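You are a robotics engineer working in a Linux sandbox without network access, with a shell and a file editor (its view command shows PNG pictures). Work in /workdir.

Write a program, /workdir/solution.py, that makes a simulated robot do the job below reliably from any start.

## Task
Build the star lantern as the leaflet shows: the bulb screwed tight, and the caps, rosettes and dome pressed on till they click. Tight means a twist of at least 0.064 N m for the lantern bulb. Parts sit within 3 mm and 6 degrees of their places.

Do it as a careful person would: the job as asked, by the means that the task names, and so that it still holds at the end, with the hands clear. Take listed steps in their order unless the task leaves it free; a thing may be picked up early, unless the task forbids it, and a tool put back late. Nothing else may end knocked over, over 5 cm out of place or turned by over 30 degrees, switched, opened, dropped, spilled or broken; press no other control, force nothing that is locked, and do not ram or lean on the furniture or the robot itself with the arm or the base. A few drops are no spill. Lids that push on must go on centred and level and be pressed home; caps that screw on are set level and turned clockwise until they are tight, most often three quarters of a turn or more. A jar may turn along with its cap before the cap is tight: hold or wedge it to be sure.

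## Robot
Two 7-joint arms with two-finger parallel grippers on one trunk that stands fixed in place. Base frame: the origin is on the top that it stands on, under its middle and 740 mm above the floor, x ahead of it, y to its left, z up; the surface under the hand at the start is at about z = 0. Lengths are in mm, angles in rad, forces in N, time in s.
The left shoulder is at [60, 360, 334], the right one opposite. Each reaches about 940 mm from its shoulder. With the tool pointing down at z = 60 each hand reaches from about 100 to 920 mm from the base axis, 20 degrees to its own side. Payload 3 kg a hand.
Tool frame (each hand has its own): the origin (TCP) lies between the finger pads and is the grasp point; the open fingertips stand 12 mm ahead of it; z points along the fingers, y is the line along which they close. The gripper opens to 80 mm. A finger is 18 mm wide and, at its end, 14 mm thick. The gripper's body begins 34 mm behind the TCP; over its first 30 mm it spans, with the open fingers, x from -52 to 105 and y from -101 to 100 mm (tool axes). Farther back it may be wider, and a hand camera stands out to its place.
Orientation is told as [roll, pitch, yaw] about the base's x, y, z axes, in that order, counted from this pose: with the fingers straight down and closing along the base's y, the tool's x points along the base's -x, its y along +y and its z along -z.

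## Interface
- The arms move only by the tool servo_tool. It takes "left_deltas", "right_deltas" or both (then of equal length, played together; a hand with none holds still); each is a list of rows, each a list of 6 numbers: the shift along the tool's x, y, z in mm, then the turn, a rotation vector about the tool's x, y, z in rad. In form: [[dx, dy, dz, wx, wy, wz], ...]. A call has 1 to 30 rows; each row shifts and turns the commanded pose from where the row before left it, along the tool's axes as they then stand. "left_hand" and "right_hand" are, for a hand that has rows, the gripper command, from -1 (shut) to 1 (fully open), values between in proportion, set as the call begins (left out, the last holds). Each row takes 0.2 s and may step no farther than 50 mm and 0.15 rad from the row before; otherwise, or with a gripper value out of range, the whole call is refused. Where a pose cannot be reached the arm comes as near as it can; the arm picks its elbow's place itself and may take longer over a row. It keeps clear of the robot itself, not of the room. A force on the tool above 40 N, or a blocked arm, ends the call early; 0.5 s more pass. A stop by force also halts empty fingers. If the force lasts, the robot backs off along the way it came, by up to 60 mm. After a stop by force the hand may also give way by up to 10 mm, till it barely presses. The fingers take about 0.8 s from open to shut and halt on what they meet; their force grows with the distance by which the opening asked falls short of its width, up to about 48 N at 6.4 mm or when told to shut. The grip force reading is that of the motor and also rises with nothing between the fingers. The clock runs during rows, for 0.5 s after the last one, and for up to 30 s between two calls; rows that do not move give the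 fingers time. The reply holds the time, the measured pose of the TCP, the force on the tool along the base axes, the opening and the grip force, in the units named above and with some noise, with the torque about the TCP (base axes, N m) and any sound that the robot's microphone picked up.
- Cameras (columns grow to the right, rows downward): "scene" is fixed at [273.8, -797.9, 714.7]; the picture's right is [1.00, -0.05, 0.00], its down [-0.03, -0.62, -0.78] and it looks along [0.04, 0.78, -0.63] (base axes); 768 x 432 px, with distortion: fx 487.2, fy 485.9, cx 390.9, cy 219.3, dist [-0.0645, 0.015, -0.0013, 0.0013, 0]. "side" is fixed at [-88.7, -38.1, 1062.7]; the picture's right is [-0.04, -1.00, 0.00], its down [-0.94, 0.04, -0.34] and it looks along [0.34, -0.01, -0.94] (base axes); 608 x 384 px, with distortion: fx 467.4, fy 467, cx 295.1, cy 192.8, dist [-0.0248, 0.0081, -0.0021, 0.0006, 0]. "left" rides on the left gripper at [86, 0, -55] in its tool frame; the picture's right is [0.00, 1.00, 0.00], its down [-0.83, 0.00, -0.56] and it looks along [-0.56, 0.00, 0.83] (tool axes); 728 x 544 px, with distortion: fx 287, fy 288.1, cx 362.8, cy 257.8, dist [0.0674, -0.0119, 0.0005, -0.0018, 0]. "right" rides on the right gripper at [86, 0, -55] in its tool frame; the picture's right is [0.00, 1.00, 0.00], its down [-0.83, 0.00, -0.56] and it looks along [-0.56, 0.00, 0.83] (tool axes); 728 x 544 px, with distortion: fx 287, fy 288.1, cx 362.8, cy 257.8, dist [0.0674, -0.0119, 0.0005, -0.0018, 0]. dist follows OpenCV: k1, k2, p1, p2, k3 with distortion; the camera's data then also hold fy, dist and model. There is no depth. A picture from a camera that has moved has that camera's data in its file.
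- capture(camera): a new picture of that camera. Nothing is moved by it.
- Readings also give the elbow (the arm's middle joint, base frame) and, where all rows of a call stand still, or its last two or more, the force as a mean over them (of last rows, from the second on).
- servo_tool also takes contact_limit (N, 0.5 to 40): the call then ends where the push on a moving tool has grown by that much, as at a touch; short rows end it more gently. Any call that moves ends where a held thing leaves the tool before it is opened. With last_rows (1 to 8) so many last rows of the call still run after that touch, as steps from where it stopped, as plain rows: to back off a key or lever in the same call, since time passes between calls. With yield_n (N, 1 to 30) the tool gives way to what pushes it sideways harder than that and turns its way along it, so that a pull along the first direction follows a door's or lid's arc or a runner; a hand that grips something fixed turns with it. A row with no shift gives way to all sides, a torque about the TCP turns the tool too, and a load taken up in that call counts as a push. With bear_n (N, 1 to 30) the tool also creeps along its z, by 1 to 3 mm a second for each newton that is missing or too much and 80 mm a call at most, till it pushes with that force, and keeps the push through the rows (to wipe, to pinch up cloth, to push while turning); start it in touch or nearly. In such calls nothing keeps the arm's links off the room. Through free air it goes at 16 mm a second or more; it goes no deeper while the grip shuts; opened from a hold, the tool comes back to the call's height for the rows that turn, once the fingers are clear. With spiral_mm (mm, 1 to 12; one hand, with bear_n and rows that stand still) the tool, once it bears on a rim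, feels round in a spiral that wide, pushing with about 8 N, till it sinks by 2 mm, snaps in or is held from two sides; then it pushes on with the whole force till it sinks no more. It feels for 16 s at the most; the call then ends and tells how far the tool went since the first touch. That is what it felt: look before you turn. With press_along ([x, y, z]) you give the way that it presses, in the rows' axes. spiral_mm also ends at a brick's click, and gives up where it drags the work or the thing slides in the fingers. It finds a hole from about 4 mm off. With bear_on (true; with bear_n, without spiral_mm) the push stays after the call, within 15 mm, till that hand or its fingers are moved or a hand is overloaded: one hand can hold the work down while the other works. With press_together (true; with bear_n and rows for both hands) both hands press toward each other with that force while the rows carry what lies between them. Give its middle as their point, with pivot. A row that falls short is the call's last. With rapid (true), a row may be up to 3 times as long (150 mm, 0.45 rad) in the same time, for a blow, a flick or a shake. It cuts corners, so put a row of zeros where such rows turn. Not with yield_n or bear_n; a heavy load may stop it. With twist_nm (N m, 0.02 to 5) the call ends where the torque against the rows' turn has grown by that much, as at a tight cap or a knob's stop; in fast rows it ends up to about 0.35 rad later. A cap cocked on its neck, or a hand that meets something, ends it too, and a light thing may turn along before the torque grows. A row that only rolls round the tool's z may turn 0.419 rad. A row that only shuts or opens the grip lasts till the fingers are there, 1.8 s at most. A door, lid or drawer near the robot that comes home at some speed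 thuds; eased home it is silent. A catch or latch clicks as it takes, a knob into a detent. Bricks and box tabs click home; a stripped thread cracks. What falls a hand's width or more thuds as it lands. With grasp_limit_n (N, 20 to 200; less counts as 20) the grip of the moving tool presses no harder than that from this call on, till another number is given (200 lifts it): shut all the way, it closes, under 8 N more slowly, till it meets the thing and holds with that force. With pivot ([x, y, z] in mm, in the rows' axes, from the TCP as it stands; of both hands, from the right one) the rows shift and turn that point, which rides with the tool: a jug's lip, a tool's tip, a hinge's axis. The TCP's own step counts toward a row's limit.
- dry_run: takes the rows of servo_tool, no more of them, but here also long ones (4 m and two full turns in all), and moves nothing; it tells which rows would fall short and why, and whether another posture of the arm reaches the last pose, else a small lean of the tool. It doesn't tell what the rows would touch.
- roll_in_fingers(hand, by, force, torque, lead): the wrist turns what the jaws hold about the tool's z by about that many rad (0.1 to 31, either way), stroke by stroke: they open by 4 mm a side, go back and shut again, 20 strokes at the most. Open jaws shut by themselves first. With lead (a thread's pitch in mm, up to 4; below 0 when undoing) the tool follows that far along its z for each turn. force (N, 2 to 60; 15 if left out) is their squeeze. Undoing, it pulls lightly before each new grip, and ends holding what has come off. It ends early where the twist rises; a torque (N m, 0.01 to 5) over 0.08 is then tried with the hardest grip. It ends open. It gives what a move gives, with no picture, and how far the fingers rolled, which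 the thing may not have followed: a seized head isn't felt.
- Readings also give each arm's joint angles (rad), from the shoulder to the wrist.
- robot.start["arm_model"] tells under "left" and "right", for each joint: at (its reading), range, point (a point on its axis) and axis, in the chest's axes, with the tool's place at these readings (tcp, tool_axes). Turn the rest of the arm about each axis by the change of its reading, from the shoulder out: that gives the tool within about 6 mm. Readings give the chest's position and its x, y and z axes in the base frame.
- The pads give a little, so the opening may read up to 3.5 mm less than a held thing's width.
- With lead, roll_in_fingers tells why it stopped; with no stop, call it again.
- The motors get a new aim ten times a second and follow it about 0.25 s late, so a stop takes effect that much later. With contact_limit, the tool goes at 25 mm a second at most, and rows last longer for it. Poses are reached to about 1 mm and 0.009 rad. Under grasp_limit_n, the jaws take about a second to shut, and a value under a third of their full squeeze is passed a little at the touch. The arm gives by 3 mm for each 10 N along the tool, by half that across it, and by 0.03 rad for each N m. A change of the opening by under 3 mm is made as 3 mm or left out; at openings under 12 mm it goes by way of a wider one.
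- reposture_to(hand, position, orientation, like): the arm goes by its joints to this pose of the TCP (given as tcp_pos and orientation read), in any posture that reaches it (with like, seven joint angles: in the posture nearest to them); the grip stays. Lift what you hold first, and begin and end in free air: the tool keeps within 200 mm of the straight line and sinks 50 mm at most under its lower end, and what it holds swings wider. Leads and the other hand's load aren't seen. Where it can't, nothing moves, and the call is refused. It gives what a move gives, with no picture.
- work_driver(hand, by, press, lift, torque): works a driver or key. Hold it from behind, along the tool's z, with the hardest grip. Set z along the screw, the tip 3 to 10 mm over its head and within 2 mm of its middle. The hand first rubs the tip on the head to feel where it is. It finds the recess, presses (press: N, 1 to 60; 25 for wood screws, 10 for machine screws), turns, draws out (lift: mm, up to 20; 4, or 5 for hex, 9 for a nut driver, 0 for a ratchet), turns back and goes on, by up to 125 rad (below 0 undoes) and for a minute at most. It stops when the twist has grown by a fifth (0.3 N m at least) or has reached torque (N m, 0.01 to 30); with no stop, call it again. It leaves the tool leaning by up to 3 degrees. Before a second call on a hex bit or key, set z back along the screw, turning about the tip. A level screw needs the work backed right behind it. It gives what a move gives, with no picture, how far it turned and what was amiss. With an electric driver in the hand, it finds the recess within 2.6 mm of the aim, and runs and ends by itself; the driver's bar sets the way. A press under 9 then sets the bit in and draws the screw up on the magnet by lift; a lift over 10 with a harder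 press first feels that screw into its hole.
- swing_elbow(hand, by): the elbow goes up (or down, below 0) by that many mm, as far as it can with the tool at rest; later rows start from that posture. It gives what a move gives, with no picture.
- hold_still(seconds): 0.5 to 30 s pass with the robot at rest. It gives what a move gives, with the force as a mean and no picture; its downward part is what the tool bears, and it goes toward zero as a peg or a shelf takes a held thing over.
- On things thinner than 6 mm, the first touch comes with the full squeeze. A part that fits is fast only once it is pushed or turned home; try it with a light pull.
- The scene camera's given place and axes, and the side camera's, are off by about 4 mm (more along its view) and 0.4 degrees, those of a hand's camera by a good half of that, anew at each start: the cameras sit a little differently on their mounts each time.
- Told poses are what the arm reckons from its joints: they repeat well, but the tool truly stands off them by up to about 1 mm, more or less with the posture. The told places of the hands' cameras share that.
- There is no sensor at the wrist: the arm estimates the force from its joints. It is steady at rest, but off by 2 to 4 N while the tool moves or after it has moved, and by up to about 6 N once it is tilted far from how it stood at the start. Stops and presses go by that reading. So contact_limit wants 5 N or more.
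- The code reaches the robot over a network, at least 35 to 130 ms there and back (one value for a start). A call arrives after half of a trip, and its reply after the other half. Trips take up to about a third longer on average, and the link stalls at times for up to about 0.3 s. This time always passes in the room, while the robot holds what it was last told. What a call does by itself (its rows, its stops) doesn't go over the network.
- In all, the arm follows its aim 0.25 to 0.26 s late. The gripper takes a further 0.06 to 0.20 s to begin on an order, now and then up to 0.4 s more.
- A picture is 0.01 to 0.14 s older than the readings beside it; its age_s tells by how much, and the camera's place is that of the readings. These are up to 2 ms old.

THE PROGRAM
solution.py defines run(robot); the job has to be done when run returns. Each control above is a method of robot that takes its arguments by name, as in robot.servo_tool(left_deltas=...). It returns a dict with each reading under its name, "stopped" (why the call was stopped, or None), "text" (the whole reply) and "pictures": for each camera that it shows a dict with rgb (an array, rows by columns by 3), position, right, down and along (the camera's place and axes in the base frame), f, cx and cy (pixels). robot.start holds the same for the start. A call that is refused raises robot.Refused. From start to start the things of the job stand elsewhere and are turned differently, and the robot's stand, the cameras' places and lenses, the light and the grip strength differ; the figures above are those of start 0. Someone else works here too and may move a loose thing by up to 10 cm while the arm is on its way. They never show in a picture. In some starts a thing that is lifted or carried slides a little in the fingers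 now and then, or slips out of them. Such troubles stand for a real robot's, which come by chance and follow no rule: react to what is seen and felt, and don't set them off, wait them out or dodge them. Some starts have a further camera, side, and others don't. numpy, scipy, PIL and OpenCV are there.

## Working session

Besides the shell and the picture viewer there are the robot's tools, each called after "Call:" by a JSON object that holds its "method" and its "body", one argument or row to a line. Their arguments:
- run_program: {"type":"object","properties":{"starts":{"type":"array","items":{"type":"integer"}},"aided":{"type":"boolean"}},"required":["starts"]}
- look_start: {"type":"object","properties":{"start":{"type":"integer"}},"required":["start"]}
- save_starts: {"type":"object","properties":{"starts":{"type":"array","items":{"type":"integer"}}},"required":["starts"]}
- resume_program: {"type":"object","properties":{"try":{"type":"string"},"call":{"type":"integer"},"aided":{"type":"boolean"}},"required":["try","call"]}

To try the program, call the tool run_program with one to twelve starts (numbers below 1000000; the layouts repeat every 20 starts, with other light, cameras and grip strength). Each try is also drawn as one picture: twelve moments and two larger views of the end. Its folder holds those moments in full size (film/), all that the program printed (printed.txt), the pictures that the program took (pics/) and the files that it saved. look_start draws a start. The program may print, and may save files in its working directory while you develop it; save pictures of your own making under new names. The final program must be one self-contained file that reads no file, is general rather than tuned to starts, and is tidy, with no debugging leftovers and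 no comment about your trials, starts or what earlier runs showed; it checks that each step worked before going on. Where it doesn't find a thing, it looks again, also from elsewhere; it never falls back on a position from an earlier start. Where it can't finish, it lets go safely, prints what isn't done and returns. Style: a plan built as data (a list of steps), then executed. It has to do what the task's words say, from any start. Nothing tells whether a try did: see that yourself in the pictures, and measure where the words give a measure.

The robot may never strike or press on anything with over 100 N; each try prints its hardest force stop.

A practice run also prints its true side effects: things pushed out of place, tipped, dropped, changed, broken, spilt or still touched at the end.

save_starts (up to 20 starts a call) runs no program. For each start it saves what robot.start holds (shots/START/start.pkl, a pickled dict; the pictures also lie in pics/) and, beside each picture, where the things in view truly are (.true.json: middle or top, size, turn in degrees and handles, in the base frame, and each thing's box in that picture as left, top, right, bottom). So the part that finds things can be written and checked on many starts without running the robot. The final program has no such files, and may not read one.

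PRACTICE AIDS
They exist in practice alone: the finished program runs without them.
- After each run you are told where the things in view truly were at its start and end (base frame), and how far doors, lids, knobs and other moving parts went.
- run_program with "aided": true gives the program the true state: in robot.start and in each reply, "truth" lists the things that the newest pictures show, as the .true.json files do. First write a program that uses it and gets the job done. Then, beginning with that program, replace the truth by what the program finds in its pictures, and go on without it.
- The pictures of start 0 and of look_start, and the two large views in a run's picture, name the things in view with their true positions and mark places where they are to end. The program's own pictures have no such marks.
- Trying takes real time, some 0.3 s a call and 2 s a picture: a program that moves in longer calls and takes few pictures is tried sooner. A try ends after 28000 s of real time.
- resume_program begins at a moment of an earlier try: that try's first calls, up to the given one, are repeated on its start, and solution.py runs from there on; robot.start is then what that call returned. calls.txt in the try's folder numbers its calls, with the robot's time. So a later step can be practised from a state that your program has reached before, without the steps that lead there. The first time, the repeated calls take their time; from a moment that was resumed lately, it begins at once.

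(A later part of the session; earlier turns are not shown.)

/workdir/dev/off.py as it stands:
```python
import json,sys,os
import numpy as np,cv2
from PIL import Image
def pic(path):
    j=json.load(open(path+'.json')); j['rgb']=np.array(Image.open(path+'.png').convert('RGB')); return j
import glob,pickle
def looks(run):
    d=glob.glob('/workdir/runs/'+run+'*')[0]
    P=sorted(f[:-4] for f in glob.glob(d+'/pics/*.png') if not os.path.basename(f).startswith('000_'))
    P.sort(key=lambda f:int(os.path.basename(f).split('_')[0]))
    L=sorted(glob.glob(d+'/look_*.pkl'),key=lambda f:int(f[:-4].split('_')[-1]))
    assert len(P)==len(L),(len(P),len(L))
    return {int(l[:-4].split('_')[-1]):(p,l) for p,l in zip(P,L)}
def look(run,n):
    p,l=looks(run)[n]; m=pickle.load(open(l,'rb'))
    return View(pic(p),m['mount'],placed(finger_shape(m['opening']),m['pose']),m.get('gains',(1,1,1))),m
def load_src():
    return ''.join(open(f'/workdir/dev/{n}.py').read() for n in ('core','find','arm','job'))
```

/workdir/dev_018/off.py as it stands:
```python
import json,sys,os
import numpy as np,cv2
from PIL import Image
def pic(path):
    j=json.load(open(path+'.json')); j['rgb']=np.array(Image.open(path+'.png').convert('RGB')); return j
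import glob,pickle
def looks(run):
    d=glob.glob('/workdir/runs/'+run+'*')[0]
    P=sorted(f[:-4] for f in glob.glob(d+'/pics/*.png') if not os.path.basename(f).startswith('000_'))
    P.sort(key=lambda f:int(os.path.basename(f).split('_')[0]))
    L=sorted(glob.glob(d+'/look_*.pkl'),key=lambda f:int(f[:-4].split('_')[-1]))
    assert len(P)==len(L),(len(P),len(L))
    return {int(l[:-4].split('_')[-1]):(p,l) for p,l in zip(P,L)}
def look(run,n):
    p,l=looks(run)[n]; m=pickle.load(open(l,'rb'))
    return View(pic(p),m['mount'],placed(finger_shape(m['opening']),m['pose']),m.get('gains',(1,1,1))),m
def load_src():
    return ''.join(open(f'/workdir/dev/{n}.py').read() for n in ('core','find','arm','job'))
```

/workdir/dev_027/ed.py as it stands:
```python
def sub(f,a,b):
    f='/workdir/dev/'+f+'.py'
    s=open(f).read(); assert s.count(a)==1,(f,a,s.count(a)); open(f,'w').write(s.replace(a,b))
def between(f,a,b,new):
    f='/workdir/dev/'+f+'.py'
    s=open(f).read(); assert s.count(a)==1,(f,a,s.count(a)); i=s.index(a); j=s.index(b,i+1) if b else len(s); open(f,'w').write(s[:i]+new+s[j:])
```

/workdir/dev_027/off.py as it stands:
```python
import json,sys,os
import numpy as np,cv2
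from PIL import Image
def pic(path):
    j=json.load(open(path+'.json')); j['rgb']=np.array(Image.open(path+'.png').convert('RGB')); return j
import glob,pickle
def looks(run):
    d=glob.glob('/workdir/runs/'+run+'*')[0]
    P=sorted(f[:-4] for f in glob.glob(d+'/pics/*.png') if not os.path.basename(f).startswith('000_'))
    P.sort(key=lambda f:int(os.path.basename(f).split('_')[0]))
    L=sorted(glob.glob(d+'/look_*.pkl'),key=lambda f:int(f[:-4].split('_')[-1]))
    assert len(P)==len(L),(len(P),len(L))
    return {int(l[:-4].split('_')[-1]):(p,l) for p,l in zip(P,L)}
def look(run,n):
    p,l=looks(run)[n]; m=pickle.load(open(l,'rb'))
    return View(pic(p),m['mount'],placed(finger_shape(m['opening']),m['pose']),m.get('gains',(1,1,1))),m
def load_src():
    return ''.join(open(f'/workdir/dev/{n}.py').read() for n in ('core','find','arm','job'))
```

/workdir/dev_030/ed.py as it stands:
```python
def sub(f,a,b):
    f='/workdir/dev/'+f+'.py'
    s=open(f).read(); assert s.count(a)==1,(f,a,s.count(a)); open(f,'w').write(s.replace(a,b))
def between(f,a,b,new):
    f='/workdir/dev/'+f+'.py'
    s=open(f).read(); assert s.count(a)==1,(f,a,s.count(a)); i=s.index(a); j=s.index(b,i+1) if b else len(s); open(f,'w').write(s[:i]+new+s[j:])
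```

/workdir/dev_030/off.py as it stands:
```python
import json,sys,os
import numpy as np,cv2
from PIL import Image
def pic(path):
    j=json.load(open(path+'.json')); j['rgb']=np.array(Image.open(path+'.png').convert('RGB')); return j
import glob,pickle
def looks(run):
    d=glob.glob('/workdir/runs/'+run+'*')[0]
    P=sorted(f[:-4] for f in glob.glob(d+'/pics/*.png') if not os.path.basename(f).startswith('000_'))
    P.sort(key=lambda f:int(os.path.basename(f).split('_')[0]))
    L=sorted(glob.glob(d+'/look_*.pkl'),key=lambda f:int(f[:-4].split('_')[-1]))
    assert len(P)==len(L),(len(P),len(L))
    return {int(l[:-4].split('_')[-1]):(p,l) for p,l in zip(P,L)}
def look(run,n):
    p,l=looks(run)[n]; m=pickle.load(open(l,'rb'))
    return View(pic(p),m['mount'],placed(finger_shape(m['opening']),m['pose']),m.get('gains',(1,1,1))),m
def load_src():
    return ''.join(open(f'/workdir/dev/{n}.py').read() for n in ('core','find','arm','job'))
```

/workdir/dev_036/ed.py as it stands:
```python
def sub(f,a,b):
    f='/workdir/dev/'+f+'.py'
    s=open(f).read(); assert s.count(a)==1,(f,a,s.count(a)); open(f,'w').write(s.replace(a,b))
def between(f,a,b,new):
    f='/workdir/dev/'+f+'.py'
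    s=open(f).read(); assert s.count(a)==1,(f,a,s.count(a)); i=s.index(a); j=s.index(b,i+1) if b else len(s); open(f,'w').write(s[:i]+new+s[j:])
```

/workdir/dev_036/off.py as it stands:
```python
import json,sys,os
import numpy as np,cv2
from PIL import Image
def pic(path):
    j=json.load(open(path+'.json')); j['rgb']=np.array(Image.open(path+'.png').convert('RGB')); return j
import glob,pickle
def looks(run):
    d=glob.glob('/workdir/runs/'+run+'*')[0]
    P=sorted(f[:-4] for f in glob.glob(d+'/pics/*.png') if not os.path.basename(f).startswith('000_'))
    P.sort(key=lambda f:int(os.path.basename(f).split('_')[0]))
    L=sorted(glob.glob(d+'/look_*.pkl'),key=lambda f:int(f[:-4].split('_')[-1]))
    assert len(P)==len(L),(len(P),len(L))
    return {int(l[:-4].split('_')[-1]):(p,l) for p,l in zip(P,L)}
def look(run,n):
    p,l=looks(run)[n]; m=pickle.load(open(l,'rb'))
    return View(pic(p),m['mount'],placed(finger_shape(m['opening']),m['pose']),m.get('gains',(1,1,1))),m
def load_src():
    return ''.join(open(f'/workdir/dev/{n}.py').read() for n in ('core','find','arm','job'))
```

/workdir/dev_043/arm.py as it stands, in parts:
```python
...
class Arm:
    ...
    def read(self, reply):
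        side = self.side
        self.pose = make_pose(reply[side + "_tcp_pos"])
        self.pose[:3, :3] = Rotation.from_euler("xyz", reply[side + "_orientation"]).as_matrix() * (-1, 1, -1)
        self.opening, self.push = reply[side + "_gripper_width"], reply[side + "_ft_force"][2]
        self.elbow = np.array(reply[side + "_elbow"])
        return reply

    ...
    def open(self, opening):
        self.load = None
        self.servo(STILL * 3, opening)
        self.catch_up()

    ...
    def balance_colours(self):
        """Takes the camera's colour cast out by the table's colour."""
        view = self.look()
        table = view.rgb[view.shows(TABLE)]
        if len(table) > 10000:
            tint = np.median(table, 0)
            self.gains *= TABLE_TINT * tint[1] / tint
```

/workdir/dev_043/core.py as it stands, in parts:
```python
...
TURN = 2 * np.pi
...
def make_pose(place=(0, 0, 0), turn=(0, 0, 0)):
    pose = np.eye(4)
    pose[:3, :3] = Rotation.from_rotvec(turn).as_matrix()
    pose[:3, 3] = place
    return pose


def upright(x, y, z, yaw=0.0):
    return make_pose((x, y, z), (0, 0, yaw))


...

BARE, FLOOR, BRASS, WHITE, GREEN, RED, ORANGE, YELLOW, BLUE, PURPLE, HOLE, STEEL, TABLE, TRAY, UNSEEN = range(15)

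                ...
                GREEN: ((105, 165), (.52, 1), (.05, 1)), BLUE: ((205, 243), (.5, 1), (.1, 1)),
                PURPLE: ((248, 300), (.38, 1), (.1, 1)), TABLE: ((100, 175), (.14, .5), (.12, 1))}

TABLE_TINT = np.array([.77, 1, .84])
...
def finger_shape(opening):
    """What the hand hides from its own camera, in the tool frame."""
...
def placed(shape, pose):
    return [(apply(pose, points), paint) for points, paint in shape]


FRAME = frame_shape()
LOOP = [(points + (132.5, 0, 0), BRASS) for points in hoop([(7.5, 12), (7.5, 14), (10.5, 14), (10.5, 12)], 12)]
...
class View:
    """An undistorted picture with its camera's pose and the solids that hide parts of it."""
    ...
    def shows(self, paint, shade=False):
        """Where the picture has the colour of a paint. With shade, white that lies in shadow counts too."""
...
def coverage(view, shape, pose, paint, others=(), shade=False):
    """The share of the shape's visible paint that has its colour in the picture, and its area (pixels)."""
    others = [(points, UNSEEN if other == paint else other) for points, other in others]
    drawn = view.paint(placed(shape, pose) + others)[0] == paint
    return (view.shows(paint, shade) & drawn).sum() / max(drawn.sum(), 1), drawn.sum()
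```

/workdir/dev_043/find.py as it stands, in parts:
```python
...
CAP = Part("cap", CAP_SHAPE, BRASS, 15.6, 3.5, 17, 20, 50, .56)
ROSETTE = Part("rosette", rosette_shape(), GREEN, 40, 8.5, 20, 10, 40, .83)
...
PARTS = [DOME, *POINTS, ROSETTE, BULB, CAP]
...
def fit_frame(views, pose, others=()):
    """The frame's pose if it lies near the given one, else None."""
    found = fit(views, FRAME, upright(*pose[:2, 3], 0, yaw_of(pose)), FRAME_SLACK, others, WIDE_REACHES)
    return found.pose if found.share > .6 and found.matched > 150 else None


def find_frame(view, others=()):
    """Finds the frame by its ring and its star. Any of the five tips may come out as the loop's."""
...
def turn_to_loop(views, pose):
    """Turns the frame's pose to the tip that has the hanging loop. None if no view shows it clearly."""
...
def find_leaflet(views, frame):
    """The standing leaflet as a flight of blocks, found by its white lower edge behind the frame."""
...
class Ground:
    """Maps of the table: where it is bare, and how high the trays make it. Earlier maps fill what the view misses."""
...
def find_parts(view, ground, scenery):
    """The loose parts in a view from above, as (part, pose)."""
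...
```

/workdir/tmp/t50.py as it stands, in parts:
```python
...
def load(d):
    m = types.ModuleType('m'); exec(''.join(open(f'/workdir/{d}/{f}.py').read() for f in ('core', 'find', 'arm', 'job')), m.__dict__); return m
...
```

```bash
cd /workdir; ls runs/043_start223/pics | grep png | head -40 | tr '\n' ' '; cat tmp/mt.py; cat runs/043_start223/pics/000_left.json
```

```text
000_left.png 000_right.png 000_scene.png 000_side.png 006_right.png 007_right.png 011_left.png 012_left.png 016_right.png 019_right.png 023_right.png 026_right.png 030_right.png 033_right.png 037_right.png 041_right.png 051_right.png 055_right.png 065_right.png 073_left.png 078_left.png 081_left.png 084_left.png 088_left.png 090_left.png 092_left.png 095_left.png 097_left.png 099_left.png 105_left.png 107_left.png 109_left.png 111_left.png 114_left.png 116_left.png 118_left.png 120_left.png 123_left.png 125_left.png 127_left.png import sys,cv2,numpy as np
# usage: mt.py out cols scale files...
out,cols,sc=sys.argv[1],int(sys.argv[2]),float(sys.argv[3]); ims=[]
for f in sys.argv[4:]:
    im=cv2.imread(f); im=cv2.resize(im,None,fx=sc,fy=sc,interpolation=cv2.INTER_CUBIC if sc>1 else cv2.INTER_AREA)
    cv2.putText(im,f.split('/')[-1][:-4],(5,18),0,.55,(0,0,255),2); ims.append(im)
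h=max(i.shape[0] for i in ims);w=max(i.shape[1] for i in ims)
ims=[cv2.copyMakeBorder(i,0,h-i.shape[0],0,w-i.shape[1],0) for i in ims]
while len(ims)%cols: ims.append(ims[0]*0)
cv2.imwrite(out,np.vstack([np.hstack(ims[r:r+cols]) for r in range(0,len(ims),cols)]))
{"position": [584.6, 51.0, 299.7], "right": [-0.0016, 1.0, -0.0003], "down": [0.8276, 0.0016, 0.5613], "along": [0.5613, 0.0006, -0.8277], "f": 287.0, "cx": 362.8, "cy": 257.8, "fy": 288.1, "dist": [0.0674, -0.0119, 0.0005, -0.0018, 0], "model": "radial", "age_s": 0.019}
```

```bash
cd /workdir && P=runs/043_start223/pics; python3 tmp/mt.py tmp/v.png 2 0.9 $P/011_left.png $P/073_left.png $P/078_left.png $P/006_right.png
```

```text
(no output)
```

View /workdir/tmp/v.png

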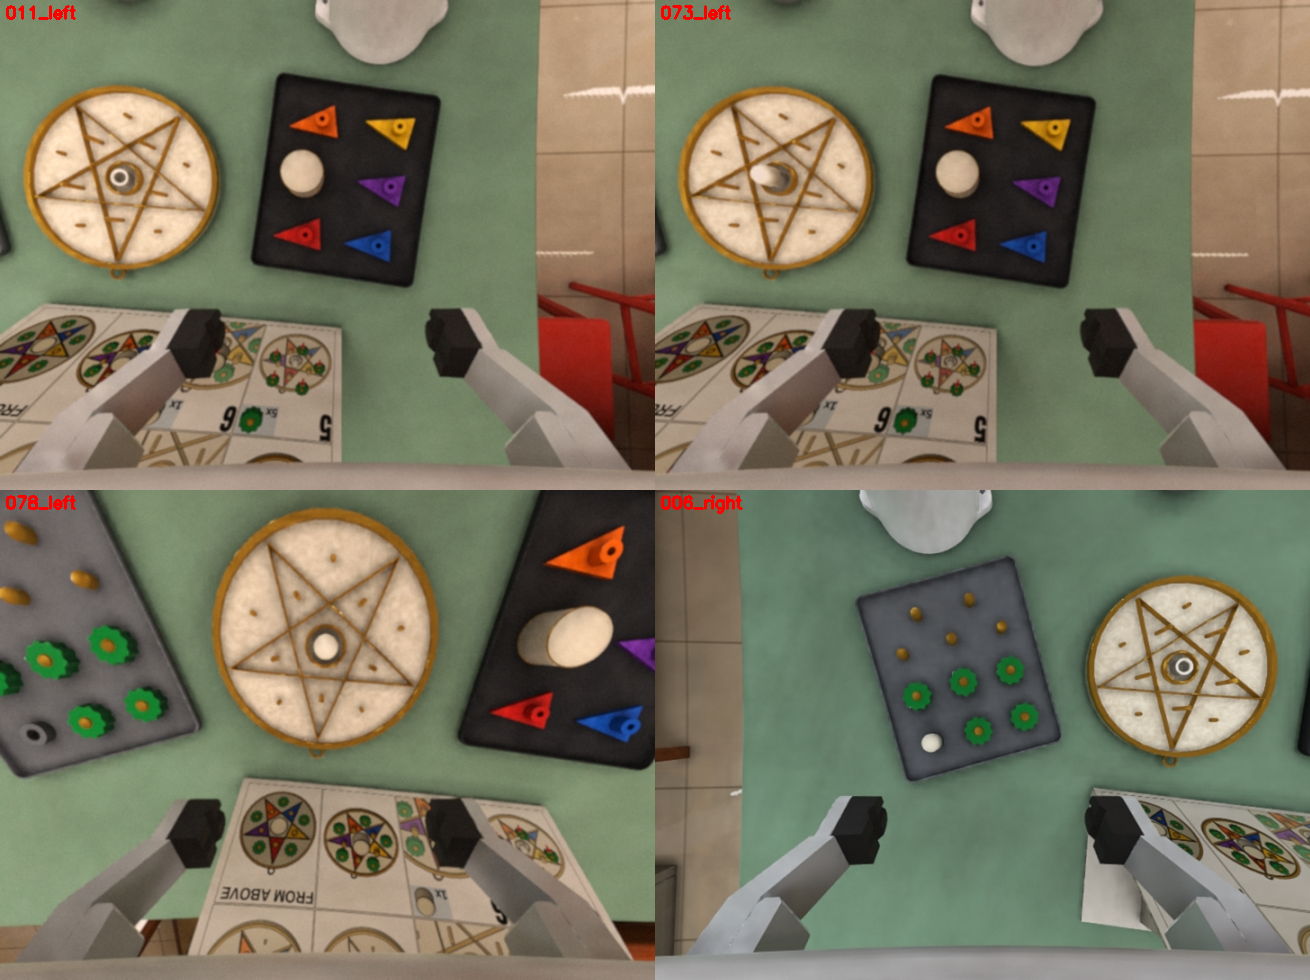

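```bash
cd /workdir && cat > tmp/t51.py <<'EOF'
exec(open('/workdir/dev/off.py').read()); exec(load_src())
np.set_printoptions(precision=2, suppress=True)
P = '/workdir/runs/043_start223/pics/'
def tool(p):
    cam = make_pose(p['position']); cam[:3, :3] = np.transpose([p['right'], p['down'], p['along']])
    m = make_pose((86, 0, -55)); m[:3, :3] = np.transpose([[0, 1, 0], [-.8277, 0, -.5613], [-.5613, 0, .8277]])
    return cam @ inv(m)
def view(n, gains=np.ones(3)):
    p = pic(P + n); return View(p, np.eye(4), placed(finger_shape(80), tool(p)), gains)
v = view('011_left'); t = v.rgb[v.shows(TABLE)]; tint = np.median(t, 0); g = TABLE_TINT * tint[1] / tint
print(len(t), tint, g)
v = view('090_left', g)
fr = find_frame(v); fr = turn_to_loop([v], fr); leaf = find_leaflet([v], fr)
sc = placed(FRAME, fr) + placed(LOOP, fr) + leaf
G = Ground(v, sc)
print('trays', G.trays.sum(), [(p.name, T[:3, 3]) for p, T in find_parts(v, G, sc)])
hsv = cv2.cvtColor(v.rgb / 255, cv2.COLOR_RGB2HSV)
for xy in ((400, 150), (400, 225), (420, 290), (345, 300), (330, 262)): print(xy, v.rgb[xy[1], xy[0]], hsv[xy[1], xy[0]])
out = np.hstack([v.rgb[..., ::-1], np.dstack([v.shows(TRAY), v.shows(TABLE), v.shows(RED)]) * 255]).astype(np.uint8)
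cv2.imwrite('/workdir/tmp/v.png', out)
EOF
python3 tmp/t51.py
```

```text
156 [69.88 92.21 59.46] [1.02 1.   1.3 ]
trays 377123 []
(400, 150) [38.85 35.12 43.58] [266.5    0.19   0.17]
(400, 225) [41.99 37.72 49.46] [261.82   0.24   0.19]
(420, 290) [29.79 27.32 36.36] [256.43   0.25   0.14]
(345, 300) [27.91 24.33 30.52] [274.64   0.2    0.12]
(330, 262) [182.31  25.78  23.93] [0.7  0.87 0.71]
```

View /workdir/tmp/v.png

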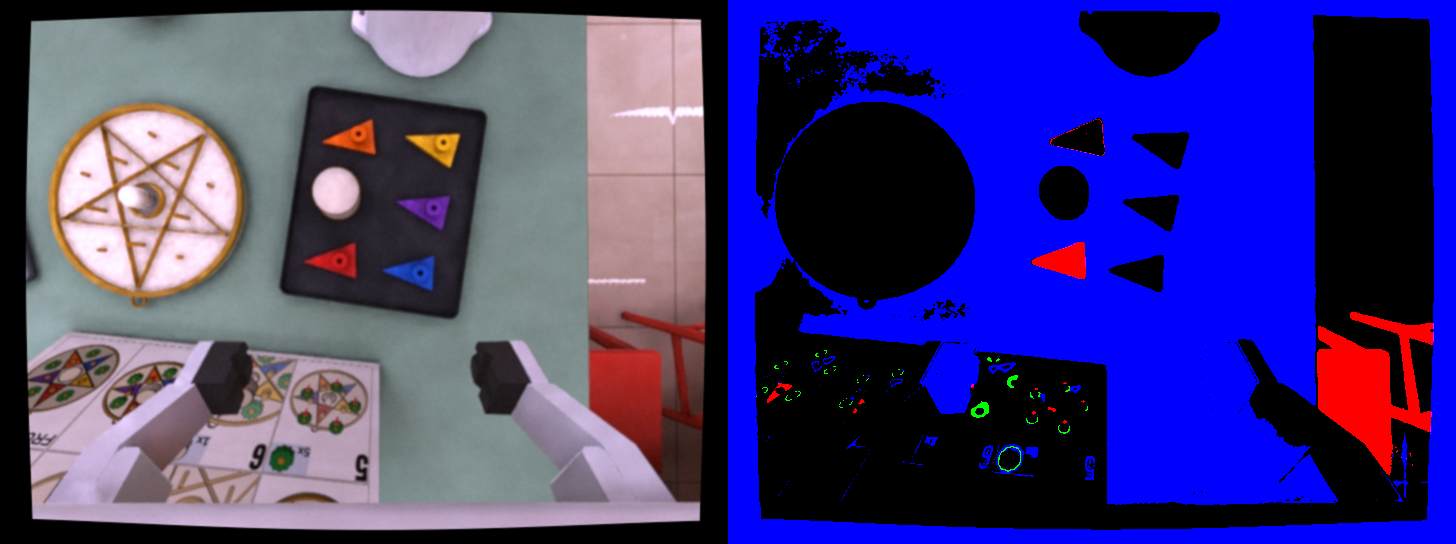

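```bash
cd /workdir; cat > tmp/t52.py <<'EOF'
exec(open('/workdir/dev/off.py').read()); exec(load_src())
np.set_printoptions(precision=2, suppress=True, linewidth=160)
rows = {}
for d in sorted(glob.glob('/workdir/runs/*') + glob.glob('/workdir/shots/*')):
    S = int(d.split('start')[-1].split('/')[-1])
    for side in ('left', 'right'):
        f = sorted(glob.glob(d + '/pics/*%s.png' % side))
        if (S, side) in rows or not f: continue
        im = cv2.GaussianBlur(np.array(Image.open(f[0]).convert('RGB')).astype(np.float32), (0, 0), 1.5)[::2, ::2].reshape(-1, 3) + 1
        r, g, b = im.T; q = g / np.sqrt(r * b)
        m = (q > 1.1) & (q < 1.5) & (g > 40)
        t = np.median(im[m], 0); h = cv2.cvtColor(np.float32([[t]]) / 255, cv2.COLOR_RGB2HSV)[0, 0]
        rows[S, side] = [m.mean(), t[0] / t[1], t[2] / t[1], t[1] / np.sqrt(t[0] * t[2]), t[1], h[0], h[1]]
A = np.array(list(rows.values())); K = list(rows)
print(len(A), 'share r/g b/g q g hue sat')
print(np.quantile(A, (0, .01, .05, .5, .95, .99, 1), axis=0)); print('sd', A.std(0))
for c in (3, 4, 5, 6):
    o = np.argsort(A[:, c]); print(c, [(K[i], round(A[i, c], 2)) for i in o[:4]], [(K[i], round(A[i, c], 2)) for i in o[-4:]])
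EOF
python3 tmp/t52.py | sed 's/np.float[0-9]*//g'
```

```text
226 share r/g b/g q g hue sat
[[  0.08   0.72   0.59   1.08  84.18  31.16   0.14]
 [  0.11   0.74   0.62   1.11  93.81  36.41   0.17]
 [  0.15   0.76   0.7    1.15 111.65  57.41   0.18]
 [  0.34   0.8    0.82   1.23 137.25 122.71   0.21]
 [  0.39   1.01   0.86   1.29 162.99 143.22   0.34]
 [  0.42   1.23   0.88   1.35 180.24 150.9    0.5 ]
 [  0.43   1.38   0.93   1.38 193.55 161.08   0.58]]
sd [ 0.07  0.09  0.05  0.04 16.33 23.44  0.06]
3 [((100, 'left'), (1.08)), ((106, 'left'), (1.1)), ((223, 'left'), (1.11)), ((31, 'left'), (1.11))] [((213, 'left'), (1.34)), ((7, 'left'), (1.35)), ((143, 'left'), (1.36)), ((23, 'left'), (1.38))]
4 [((100, 'left'), (84.18)), ((223, 'left'), (90.63)), ((206, 'left'), (92.75)), ((204, 'left'), (96.98))] [((42, 'left'), (179.96)), ((6, 'left'), (180.33)), ((143, 'right'), (180.4)), ((143, 'left'), (193.55))]
5 [((223, 'left'), (31.16)), ((100, 'left'), (35.96)), ((106, 'left'), (36.3)), ((132, 'left'), (36.76))] [((218, 'left'), (148.57)), ((23, 'right'), (151.67)), ((119, 'right'), (152.26)), ((2, 'right'), (161.08))]
6 [((134, 'left'), (0.14)), ((122, 'left'), (0.15)), ((0, 'left'), (0.17)), ((109, 'right'), (0.17))] [((206, 'left'), (0.47)), ((204, 'left'), (0.51)), ((132, 'left'), (0.51)), ((223, 'left'), (0.58))]
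```

```bash
cd /workdir && cat > tmp/t53.py <<'EOF'
exec(open('/workdir/dev/off.py').read()); exec(load_src())
np.set_printoptions(precision=2, suppress=True, linewidth=160)
ims = {}
for d in sorted(glob.glob('/workdir/runs/0[2-4]*')):
    S = int(d.split('start')[-1])
    for side in ('left', 'right'):
        f = [x for x in sorted(glob.glob(d + '/pics/*%s.png' % side), key=lambda f: int(os.path.basename(f).split('_')[0])) if '/000_' not in x]
        if (S, side) in ims or not f: continue
        p = pic(f[0][:-4])
        if p['along'][2] > -.99 or p['position'][2] < 350: continue
        ims[S, side] = cv2.GaussianBlur(p['rgb'].astype(np.float32), (0, 0), .7)[::3, ::3]
pickle.dump(ims, open('/workdir/tmp/casts.pkl', 'wb'))
def wide(im):
    h, s, v = cv2.split(cv2.cvtColor(im / 255, cv2.COLOR_RGB2HSV))
    return (h > 65) & (h < 195) & (s > .1) & (s < .55) & (v > .12)
def by_q(im):
    r, g, b = cv2.split(im + 1); return (g > 1.1 * np.sqrt(r * b)) & (g > .9 * np.maximum(r, b))
A = []
for k, im in ims.items():
    t = np.median(im[wide(im)], 0); h = cv2.cvtColor(np.float32([[t]]) / 255, cv2.COLOR_RGB2HSV)[0, 0]
    A.append([wide(im).mean(), t[0] / t[1], t[2] / t[1], t[1] / np.sqrt(t[0] * t[2]), t[1], h[0], h[1]])
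A = np.array(A); K = list(ims); print(len(A), 'share r/g b/g q g hue sat'); print(np.quantile(A, (0, .01, .05, .5, .95, .99, 1), axis=0)); print('sd', A.std(0))
for c in (3, 4, 5, 6):
    o = np.argsort(A[:, c]); print(c, [(K[i], round(float(A[i, c]), 2)) for i in o[:4]], [(K[i], round(float(A[i, c]), 2)) for i in o[-4:]])
rng = np.random.default_rng(0)
for name, f in (('wide', wide), ('q', by_q)):
    for amp in (.05, .1, .15, .2):
        E = []
        for (k, im), a in zip(ims.items(), A):
            for dr, db in ((1, -1), (-1, 1), (.6, .6), (-.6, -.6), (1, 0), (0, -1), (0, 1), (-1, 0)):
                g = np.float32(np.exp([dr * amp, 0, db * amp])); x = (im * g * np.float32([.77 / a[1], 1, .84 / a[2]])).clip(0, 255); m = f(x)
                t = np.median(x[m], 0) if m.any() else np.ones(3)
                E.append(np.abs(np.log(t / t[1] / g / TABLE_TINT)).max())
        E = np.reshape(E, (-1, 8)); print(name, amp, E.max(0))
EOF
python3 tmp/t53.py
```

```text
214 share r/g b/g q g hue sat
[[  0.36   0.72   0.77   1.19 107.77  91.51   0.18]
 [  0.36   0.72   0.79   1.21 109.43 111.29   0.18]
 [  0.38   0.75   0.81   1.22 115.53 118.65   0.19]
 [  0.44   0.78   0.84   1.24 136.23 135.42   0.22]
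 [  0.48   0.81   0.87   1.25 154.08 149.72   0.25]
 [  0.5    0.83   0.89   1.26 170.11 155.37   0.28]
 [  0.5    0.88   0.93   1.27 185.9  162.57   0.28]]
sd [ 0.03  0.02  0.02  0.01 12.36  9.43  0.02]
3 [((2, 'right'), 1.19), ((115, 'left'), 1.21), ((124, 'right'), 1.21), ((210, 'right'), 1.21)] [((10, 'left'), 1.26), ((105, 'right'), 1.26), ((100, 'left'), 1.26), ((114, 'left'), 1.27)]
4 [((133, 'right'), 107.77), ((4, 'right'), 108.57), ((100, 'right'), 109.34), ((13, 'left'), 110.01)] [((202, 'left'), 165.17), ((143, 'right'), 170.84), ((222, 'left'), 172.63), ((6, 'left'), 185.9)]
5 [((223, 'left'), 91.51), ((118, 'right'), 110.95), ((66, 'left'), 111.15), ((124, 'left'), 112.23)] [((119, 'right'), 154.27), ((23, 'left'), 155.54), ((210, 'left'), 156.46), ((2, 'right'), 162.57)]
6 [((115, 'left'), 0.18), ((59, 'left'), 0.18), ((136, 'right'), 0.18), ((102, 'left'), 0.19)] [((9, 'right'), 0.28), ((219, 'right'), 0.28), ((23, 'left'), 0.28), ((210, 'left'), 0.28)]
wide 0.05 [0.01 0.01 0.02 0.01 0.02 0.01 0.01 0.02]
wide 0.1 [0.02 0.01 0.02 0.03 0.02 0.01 0.01 0.06]
wide 0.15 [0.02 0.02 0.02 0.04 0.02 0.02 0.02 0.15]
wide 0.2 [0.02 0.08 0.02 0.11 0.02 0.02 0.02 0.14]
q 0.05 [0.01 0.01 0.02 0.02 0.02 0.02 0.01 0.02]
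q 0.1 [0.01 0.02 0.02 0.09 0.02 0.08 0.02 0.08]
q 0.15 [0.02 0.02 0.02 0.12 0.02 0.09 0.02 0.12]
q 0.2 [0.02 0.03 0.02 0.12 0.02 0.12 0.02 0.15]
```

```bash
cd /workdir && python3 - <<'EOF'
exec(open('/workdir/dev/ed.py').read())
sub('core', "BARE, FLOOR, BRASS, WHITE, GREEN, RED, ORANGE, YELLOW, BLUE, PURPLE, HOLE, STEEL, TABLE, TRAY, UNSEEN = range(15)",
 "(BARE, FLOOR, BRASS, WHITE, GREEN, RED, ORANGE, YELLOW, BLUE, PURPLE, HOLE, STEEL, TABLE, TRAY, UNSEEN,\n TABLE_UNDER_CAST) = range(16)")
sub('core', "TABLE: ((100, 175), (.14, .5), (.12, 1))}", "TABLE: ((100, 175), (.14, .5), (.12, 1)),\n                TABLE_UNDER_CAST: ((65, 195), (.1, .55), (.12, 1))}")
sub('arm', "table = view.rgb[view.shows(TABLE)]", "table = view.rgb[view.shows(TABLE_UNDER_CAST)]")
EOF
cat > tmp/t54.py <<'EOF'
exec(open('/workdir/dev/off.py').read()); exec(load_src())
np.set_printoptions(precision=2, suppress=True, linewidth=160)
from collections import Counter
def tool(p):
    cam = make_pose(p['position']); cam[:3, :3] = np.transpose([p['right'], p['down'], p['along']])
    m = make_pose((86, 0, -55)); m[:3, :3] = np.transpose([[0, 1, 0], [-.8277, 0, -.5613], [-.5613, 0, .8277]])
    return cam @ inv(m)
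amp, bright, part, of = float(sys.argv[1]), float(sys.argv[2]), int(sys.argv[3]), int(sys.argv[4])
seen = set(); n = bad = 0
for d in sorted(glob.glob('/workdir/runs/0[2-4]*'), reverse=True):
    S = int(d.split('start')[-1])
    if S in seen or S % of != part: continue
    ps = []
    for side in ('right', 'left'):
        f = [x for x in sorted(glob.glob(d + '/pics/*%s.png' % side), key=lambda f: int(os.path.basename(f).split('_')[0])) if '/000_' not in x]
        if f and int(os.path.basename(f[0]).split('_')[0]) < 14:
            p = pic(f[0][:-4])
            if p['along'][2] < -.99 and p['position'][2] > 350: ps.append(p)
    if len(ps) < 2 or d.split('/')[-1][:3] in ('039', '040', '042'): continue
    seen.add(S); rng = np.random.default_rng(S); views = []; gs = []
    for p in ps:
        w = rng.uniform(-1, 1); g = np.exp(amp * (np.array([w, 0, -w]) + rng.uniform(-.3, .3, 3)) + bright * rng.uniform(-1, 1)); gs.append(g)
        p['rgb'] = (p['rgb'] * g).clip(0, 255).astype(np.uint8)
        hid = placed(finger_shape(80), tool(p)); v = View(p, np.eye(4), hid); t = np.median(v.rgb[v.shows(TABLE_UNDER_CAST)], 0)
        views.append(View(p, np.eye(4), hid, TABLE_TINT * t[1] / t))
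    fr = None
    for v in views[::-1]:
        pose = find_frame(v); fr = None if pose is None else turn_to_loop(views, pose)
        if fr is not None: break
    n += 1
    if fr is None: print(S, 'NO FRAME', gs); bad += 1; continue
    leaf = find_leaflet(views, fr); sc = placed(FRAME, fr) + placed(LOOP, fr) + leaf; G = None; C = Counter()
    for v, sg in zip(views, (-1, 1)):
        G = Ground(v, sc, G); C += Counter(p.name for p, T in find_parts(v, G, sc) if sg * (T[1, 3] - fr[1, 3]) > 0)
    want = Counter({p.name: 5 if p in (CAP, ROSETTE) else 1 for p in PARTS})
    if C != want or not leaf: print(S, 'missing', dict(want - C), 'extra', dict(C - want), 'leaflet', bool(leaf), gs); bad += 1
print('n', n, 'bad', bad)
EOF
(python3 tmp/t54.py 0 0 0 2 > tmp/a0.txt 2>&1 & python3 tmp/t54.py 0 0 1 2 > tmp/a1.txt 2>&1; wait); cat tmp/a0.txt tmp/a1.txt; echo; (python3 tmp/t54.py .12 .25 0 2 > tmp/a0.txt 2>&1 & python3 tmp/t54.py .12 .25 1 2 > tmp/a1.txt 2>&1; wait); cat tmp/a0.txt tmp/a1.txt
```

```text
56 missing {} extra {'bulb': 1} leaflet True [array([1., 1., 1.]), array([1., 1., 1.])]
116 missing {'cap': 1} extra {} leaflet True [array([1., 1., 1.]), array([1., 1., 1.])]
110 NO FRAME [array([1., 1., 1.]), array([1., 1., 1.])]
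100 NO FRAME [array([1., 1., 1.]), array([1., 1., 1.])]
n 53 bad 4
1 missing {} extra {'cap': 1} leaflet True [array([1., 1., 1.]), array([1., 1., 1.])]
209 missing {} extra {'cap': 1} leaflet True [array([1., 1., 1.]), array([1., 1., 1.])]
203 missing {} extra {'cap': 1} leaflet True [array([1., 1., 1.]), array([1., 1., 1.])]
143 missing {'dome': 1} extra {'cap': 1} leaflet True [array([1., 1., 1.]), array([1., 1., 1.])]
135 missing {} extra {'bulb': 1} leaflet True [array([1., 1., 1.]), array([1., 1., 1.])]
105 NO FRAME [array([1., 1., 1.]), array([1., 1., 1.])]
107 NO FRAME [array([1., 1., 1.]), array([1., 1., 1.])]
25 missing {'cap': 1} extra {} leaflet True [array([1., 1., 1.]), array([1., 1., 1.])]
n 54 bad 8

56 missing {} extra {'bulb': 1} leaflet True [array([1.04, 1.06, 0.98]), array([0.84, 0.88, 0.95])]
208 missing {'bulb': 1} extra {} leaflet True [array([1.4 , 1.21, 1.11]), array([0.92, 0.87, 0.77])]
110 NO FRAME [array([0.97, 0.89, 0.79]), array([1.03, 0.99, 0.86])]
100 NO FRAME [array([1.38, 1.25, 1.13]), array([0.89, 0.88, 0.85])]
n 53 bad 4
45 missing {'dome': 1} extra {} leaflet True [array([1.03, 1.02, 1.01]), array([1.19, 1.1 , 1.01])]
13 missing {'dome': 1} extra {} leaflet True [array([0.91, 0.83, 0.73]), array([1.43, 1.23, 1.18])]
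105 NO FRAME [array([1.02, 0.92, 0.92]), array([0.86, 0.9 , 0.97])]
107 NO FRAME [array([1.03, 1.  , 0.98]), array([1.05, 1.21, 1.27])]
n 54 bad 4
```

```bash
cd /workdir && cat > tmp/t55.py <<'EOF'
src = open('/workdir/tmp/t54.py').read()
head = src[:src.index('amp, bright')]; exec(head)
outs = []
for S, amp, bright in ((143, 0, 0), (45, .12, .25), (13, .12, .25), (208, .12, .25), (100, 0, 0), (105, 0, 0), (107, 0, 0), (110, 0, 0)):
    for d in sorted(glob.glob('/workdir/runs/0[2-4]*start%d' % S), reverse=True):
        ps = []
        for side in ('right', 'left'):
            f = [x for x in sorted(glob.glob(d + '/pics/*%s.png' % side), key=lambda f: int(os.path.basename(f).split('_')[0])) if '/000_' not in x]
            if f and int(os.path.basename(f[0]).split('_')[0]) < 14:
                p = pic(f[0][:-4])
                if p['along'][2] < -.99 and p['position'][2] > 350: ps.append(p)
        if len(ps) == 2: break
    rng = np.random.default_rng(S); views = []
    for p in ps:
        w = rng.uniform(-1, 1); g = np.exp(amp * (np.array([w, 0, -w]) + rng.uniform(-.3, .3, 3)) + bright * rng.uniform(-1, 1))
        p['rgb'] = (p['rgb'] * g).clip(0, 255).astype(np.uint8)
        hid = placed(finger_shape(80), tool(p)); v = View(p, np.eye(4), hid); t = np.median(v.rgb[v.shows(TABLE_UNDER_CAST)], 0)
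        views.append(View(p, np.eye(4), hid, TABLE_TINT * t[1] / t))
    print(S, d)
    for v in views[::-1]:
        pose = find_frame(v)
        if pose is None: print('  no ring'); continue
        sh = []
        for k in range(5):
            seen = np.array([coverage(x, LOOP, pose @ upright(0, 0, 0, k * TURN / 5), BRASS, placed(FRAME, pose)) for x in views])
            sh.append((seen[:, 0] * seen[:, 1]).sum() / (seen[:, 1].sum() + 30))
        print('  ', pose[:3, 3], np.array(sh))
    v = views[0 if S == 208 else 1]
    im = v.rgb[60:360, 20:520][..., ::-1] if S != 208 else v.rgb[60:360, 180:680][..., ::-1]
    m = v.shows(WHITE)[60:360, 20:520] if S != 208 else v.shows(WHITE)[60:360, 180:680]
    im = im.astype(np.uint8).copy(); cv2.putText(im, str(S), (5, 18), 0, .6, (0, 0, 255), 2)
    outs.append(im)
    if S in (143, 45, 13, 208): outs.append(np.dstack([m * 255] * 3).astype(np.uint8))
cv2.imwrite('/workdir/tmp/v.png', cv2.resize(np.vstack([np.hstack(outs[k:k + 4]) for k in range(0, 12, 4)]), None, fx=.75, fy=.75, interpolation=cv2.INTER_AREA))
EOF
python3 tmp/t55.py
```

```text
143 /workdir/runs/028_start143
   [299.55  -4.28   6.46] [0.   0.02 0.   0.   0.49]
   [299.39  -1.8    1.99] [0.   0.   0.14 0.26 0.35]
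45 /workdir/runs/037_start45
   [300.54  -4.69  -0.78] [0.48 0.   0.   0.   0.  ]
   [303.7   -4.35  -1.03] [0.3  0.   0.07 0.04 0.  ]
13 /workdir/runs/036_start13
   [298.58 -27.19  -1.14] [0.28 0.11 0.36 0.08 0.  ]
   [291.52 -23.36   2.7 ] [0.53 0.   0.   0.01 0.04]
208 /workdir/runs/030_start208
   [267.86 142.27  -0.77] [0.   0.   0.   0.06 0.57]
   [272.37 142.98  -4.78] [0.   0.13 0.15 0.02 0.28]
100 /workdir/runs/025_start100
   [274.32  32.79  -1.61] [0.33 0.   0.   0.18 0.1 ]
   [274.09  24.96  -0.18] [0.34 0.18 0.06 0.   0.  ]
105 /workdir/runs/025_start105
   [298.1   -9.57   2.23] [0.31 0.24 0.04 0.   0.  ]
   [299.69  -2.42   1.84] [0.26 0.   0.   0.15 0.21]
107 /workdir/runs/024_start107
   [308.12 -28.22   5.9 ] [0.   0.02 0.   0.14 0.3 ]
   [308.55 -30.34   0.08] [0.   0.07 0.12 0.17 0.4 ]
110 /workdir/runs/025_start110
   [311.01 -31.81   2.36] [0.29 0.14 0.05 0.   0.  ]
   [310.32 -24.49   0.64] [0.27 0.   0.   0.18 0.3 ]
```

View /workdir/tmp/v.png

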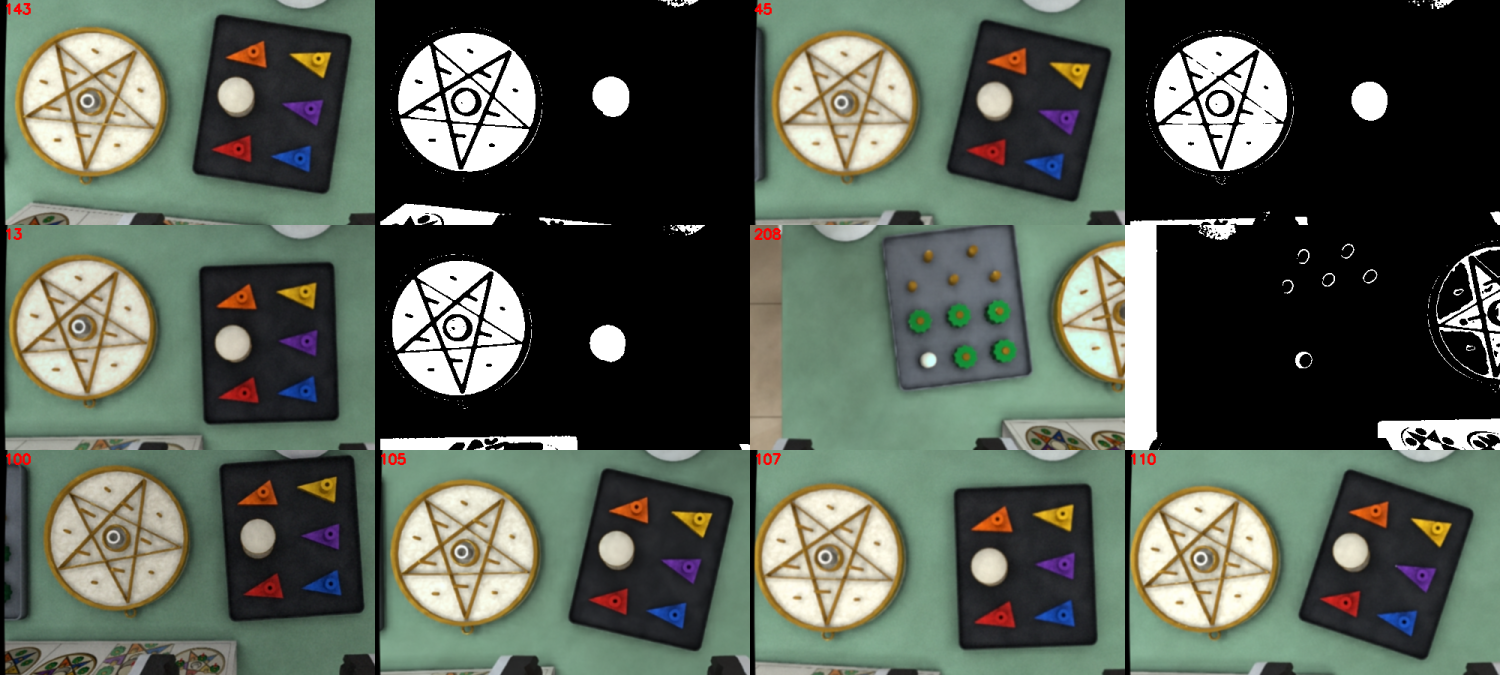

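```bash
cd /workdir && cat > tmp/t56.py <<'EOF'
src = open('/workdir/tmp/t54.py').read()
exec(src[:src.index('amp, bright')])
part, of = int(sys.argv[1]), int(sys.argv[2]); seen = set(); R = []
def shares(views, poses):
    sh = []
    for k in range(5):
        seen = np.array([coverage(x, LOOP, pose @ upright(0, 0, 0, k * TURN / 5), BRASS, placed(FRAME, pose)) for x, pose in zip(views, poses) if pose is not None])
        sh.append((seen[:, 0] * seen[:, 1]).sum() / (seen[:, 1].sum() + 30))
    return np.sort(sh)[-2:][::-1]
for d in sorted(glob.glob('/workdir/runs/0[2-4]*'), reverse=True):
    S = int(d.split('start')[-1])
    if S in seen or S % of != part or d.split('/')[-1][:3] in ('038', '039', '040', '042'): continue
    ps = []
    for side in ('right', 'left'):
        f = [x for x in sorted(glob.glob(d + '/pics/*%s.png' % side), key=lambda f: int(os.path.basename(f).split('_')[0])) if '/000_' not in x]
        if len(f) > 1 and int(os.path.basename(f[1]).split('_')[0]) < 14:
            p = pic(f[1][:-4])
            if p['along'][2] < -.99 and p['position'][2] > 350: ps.append(p)
    if len(ps) < 2: continue
    seen.add(S); views = []
    for p in ps:
        hid = placed(finger_shape(80), tool(p)); v = View(p, np.eye(4), hid); t = np.median(v.rgb[v.shows(TABLE_UNDER_CAST)], 0)
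        views.append(View(p, np.eye(4), hid, TABLE_TINT * t[1] / t))
    pose = find_frame(views[1]); pose = find_frame(views[0]) if pose is None else pose
    if pose is None: print(S, 'no ring'); continue
    R.append([S, *shares(views, [pose] * 2), *shares(views, [fit_frame([v], pose) for v in views])])
pickle.dump(R, open('/workdir/tmp/r%d.pkl' % part, 'wb'))
EOF
(python3 tmp/t56.py 0 2 & python3 tmp/t56.py 1 2; wait); python3 - <<'EOF'
import pickle, numpy as np
np.set_printoptions(precision=2, suppress=True, linewidth=160)
R = np.array(pickle.load(open('/workdir/tmp/r0.pkl', 'rb')) + pickle.load(open('/workdir/tmp/r1.pkl', 'rb')))
print(len(R)); print(np.quantile(R[:, 1:], (0, .05, .5, .95, 1), axis=0))
print(R[np.argsort(-R[:, 2] / R[:, 1])[:12]]); print(R[np.argsort(-R[:, 4] / R[:, 3])[:4]])
EOF
```

```text
107
[[0.2  0.   0.33 0.  ]
 [0.27 0.   0.4  0.  ]
 [0.37 0.05 0.46 0.  ]
 [0.53 0.25 0.51 0.02]
 [0.6  0.3  0.53 0.03]]
[[ 21.     0.31   0.3    0.49   0.02]
 [222.     0.33   0.28   0.51   0.  ]
 [ 13.     0.36   0.28   0.48   0.01]
 [105.     0.31   0.24   0.47   0.01]
 [113.     0.33   0.25   0.43   0.01]
 [126.     0.39   0.27   0.48   0.03]
 [122.     0.29   0.2    0.51   0.  ]
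 [ 42.     0.26   0.17   0.43   0.  ]
 [135.     0.4    0.26   0.45   0.  ]
 [110.     0.28   0.15   0.45   0.01]
 [ 24.     0.32   0.17   0.47   0.  ]
 [100.     0.34   0.18   0.52   0.  ]]
[[126.     0.39   0.27   0.48   0.03]
 [ 10.     0.45   0.05   0.5    0.02]
 [  7.     0.27   0.08   0.42   0.02]
 [ 70.     0.34   0.02   0.43   0.02]]
```

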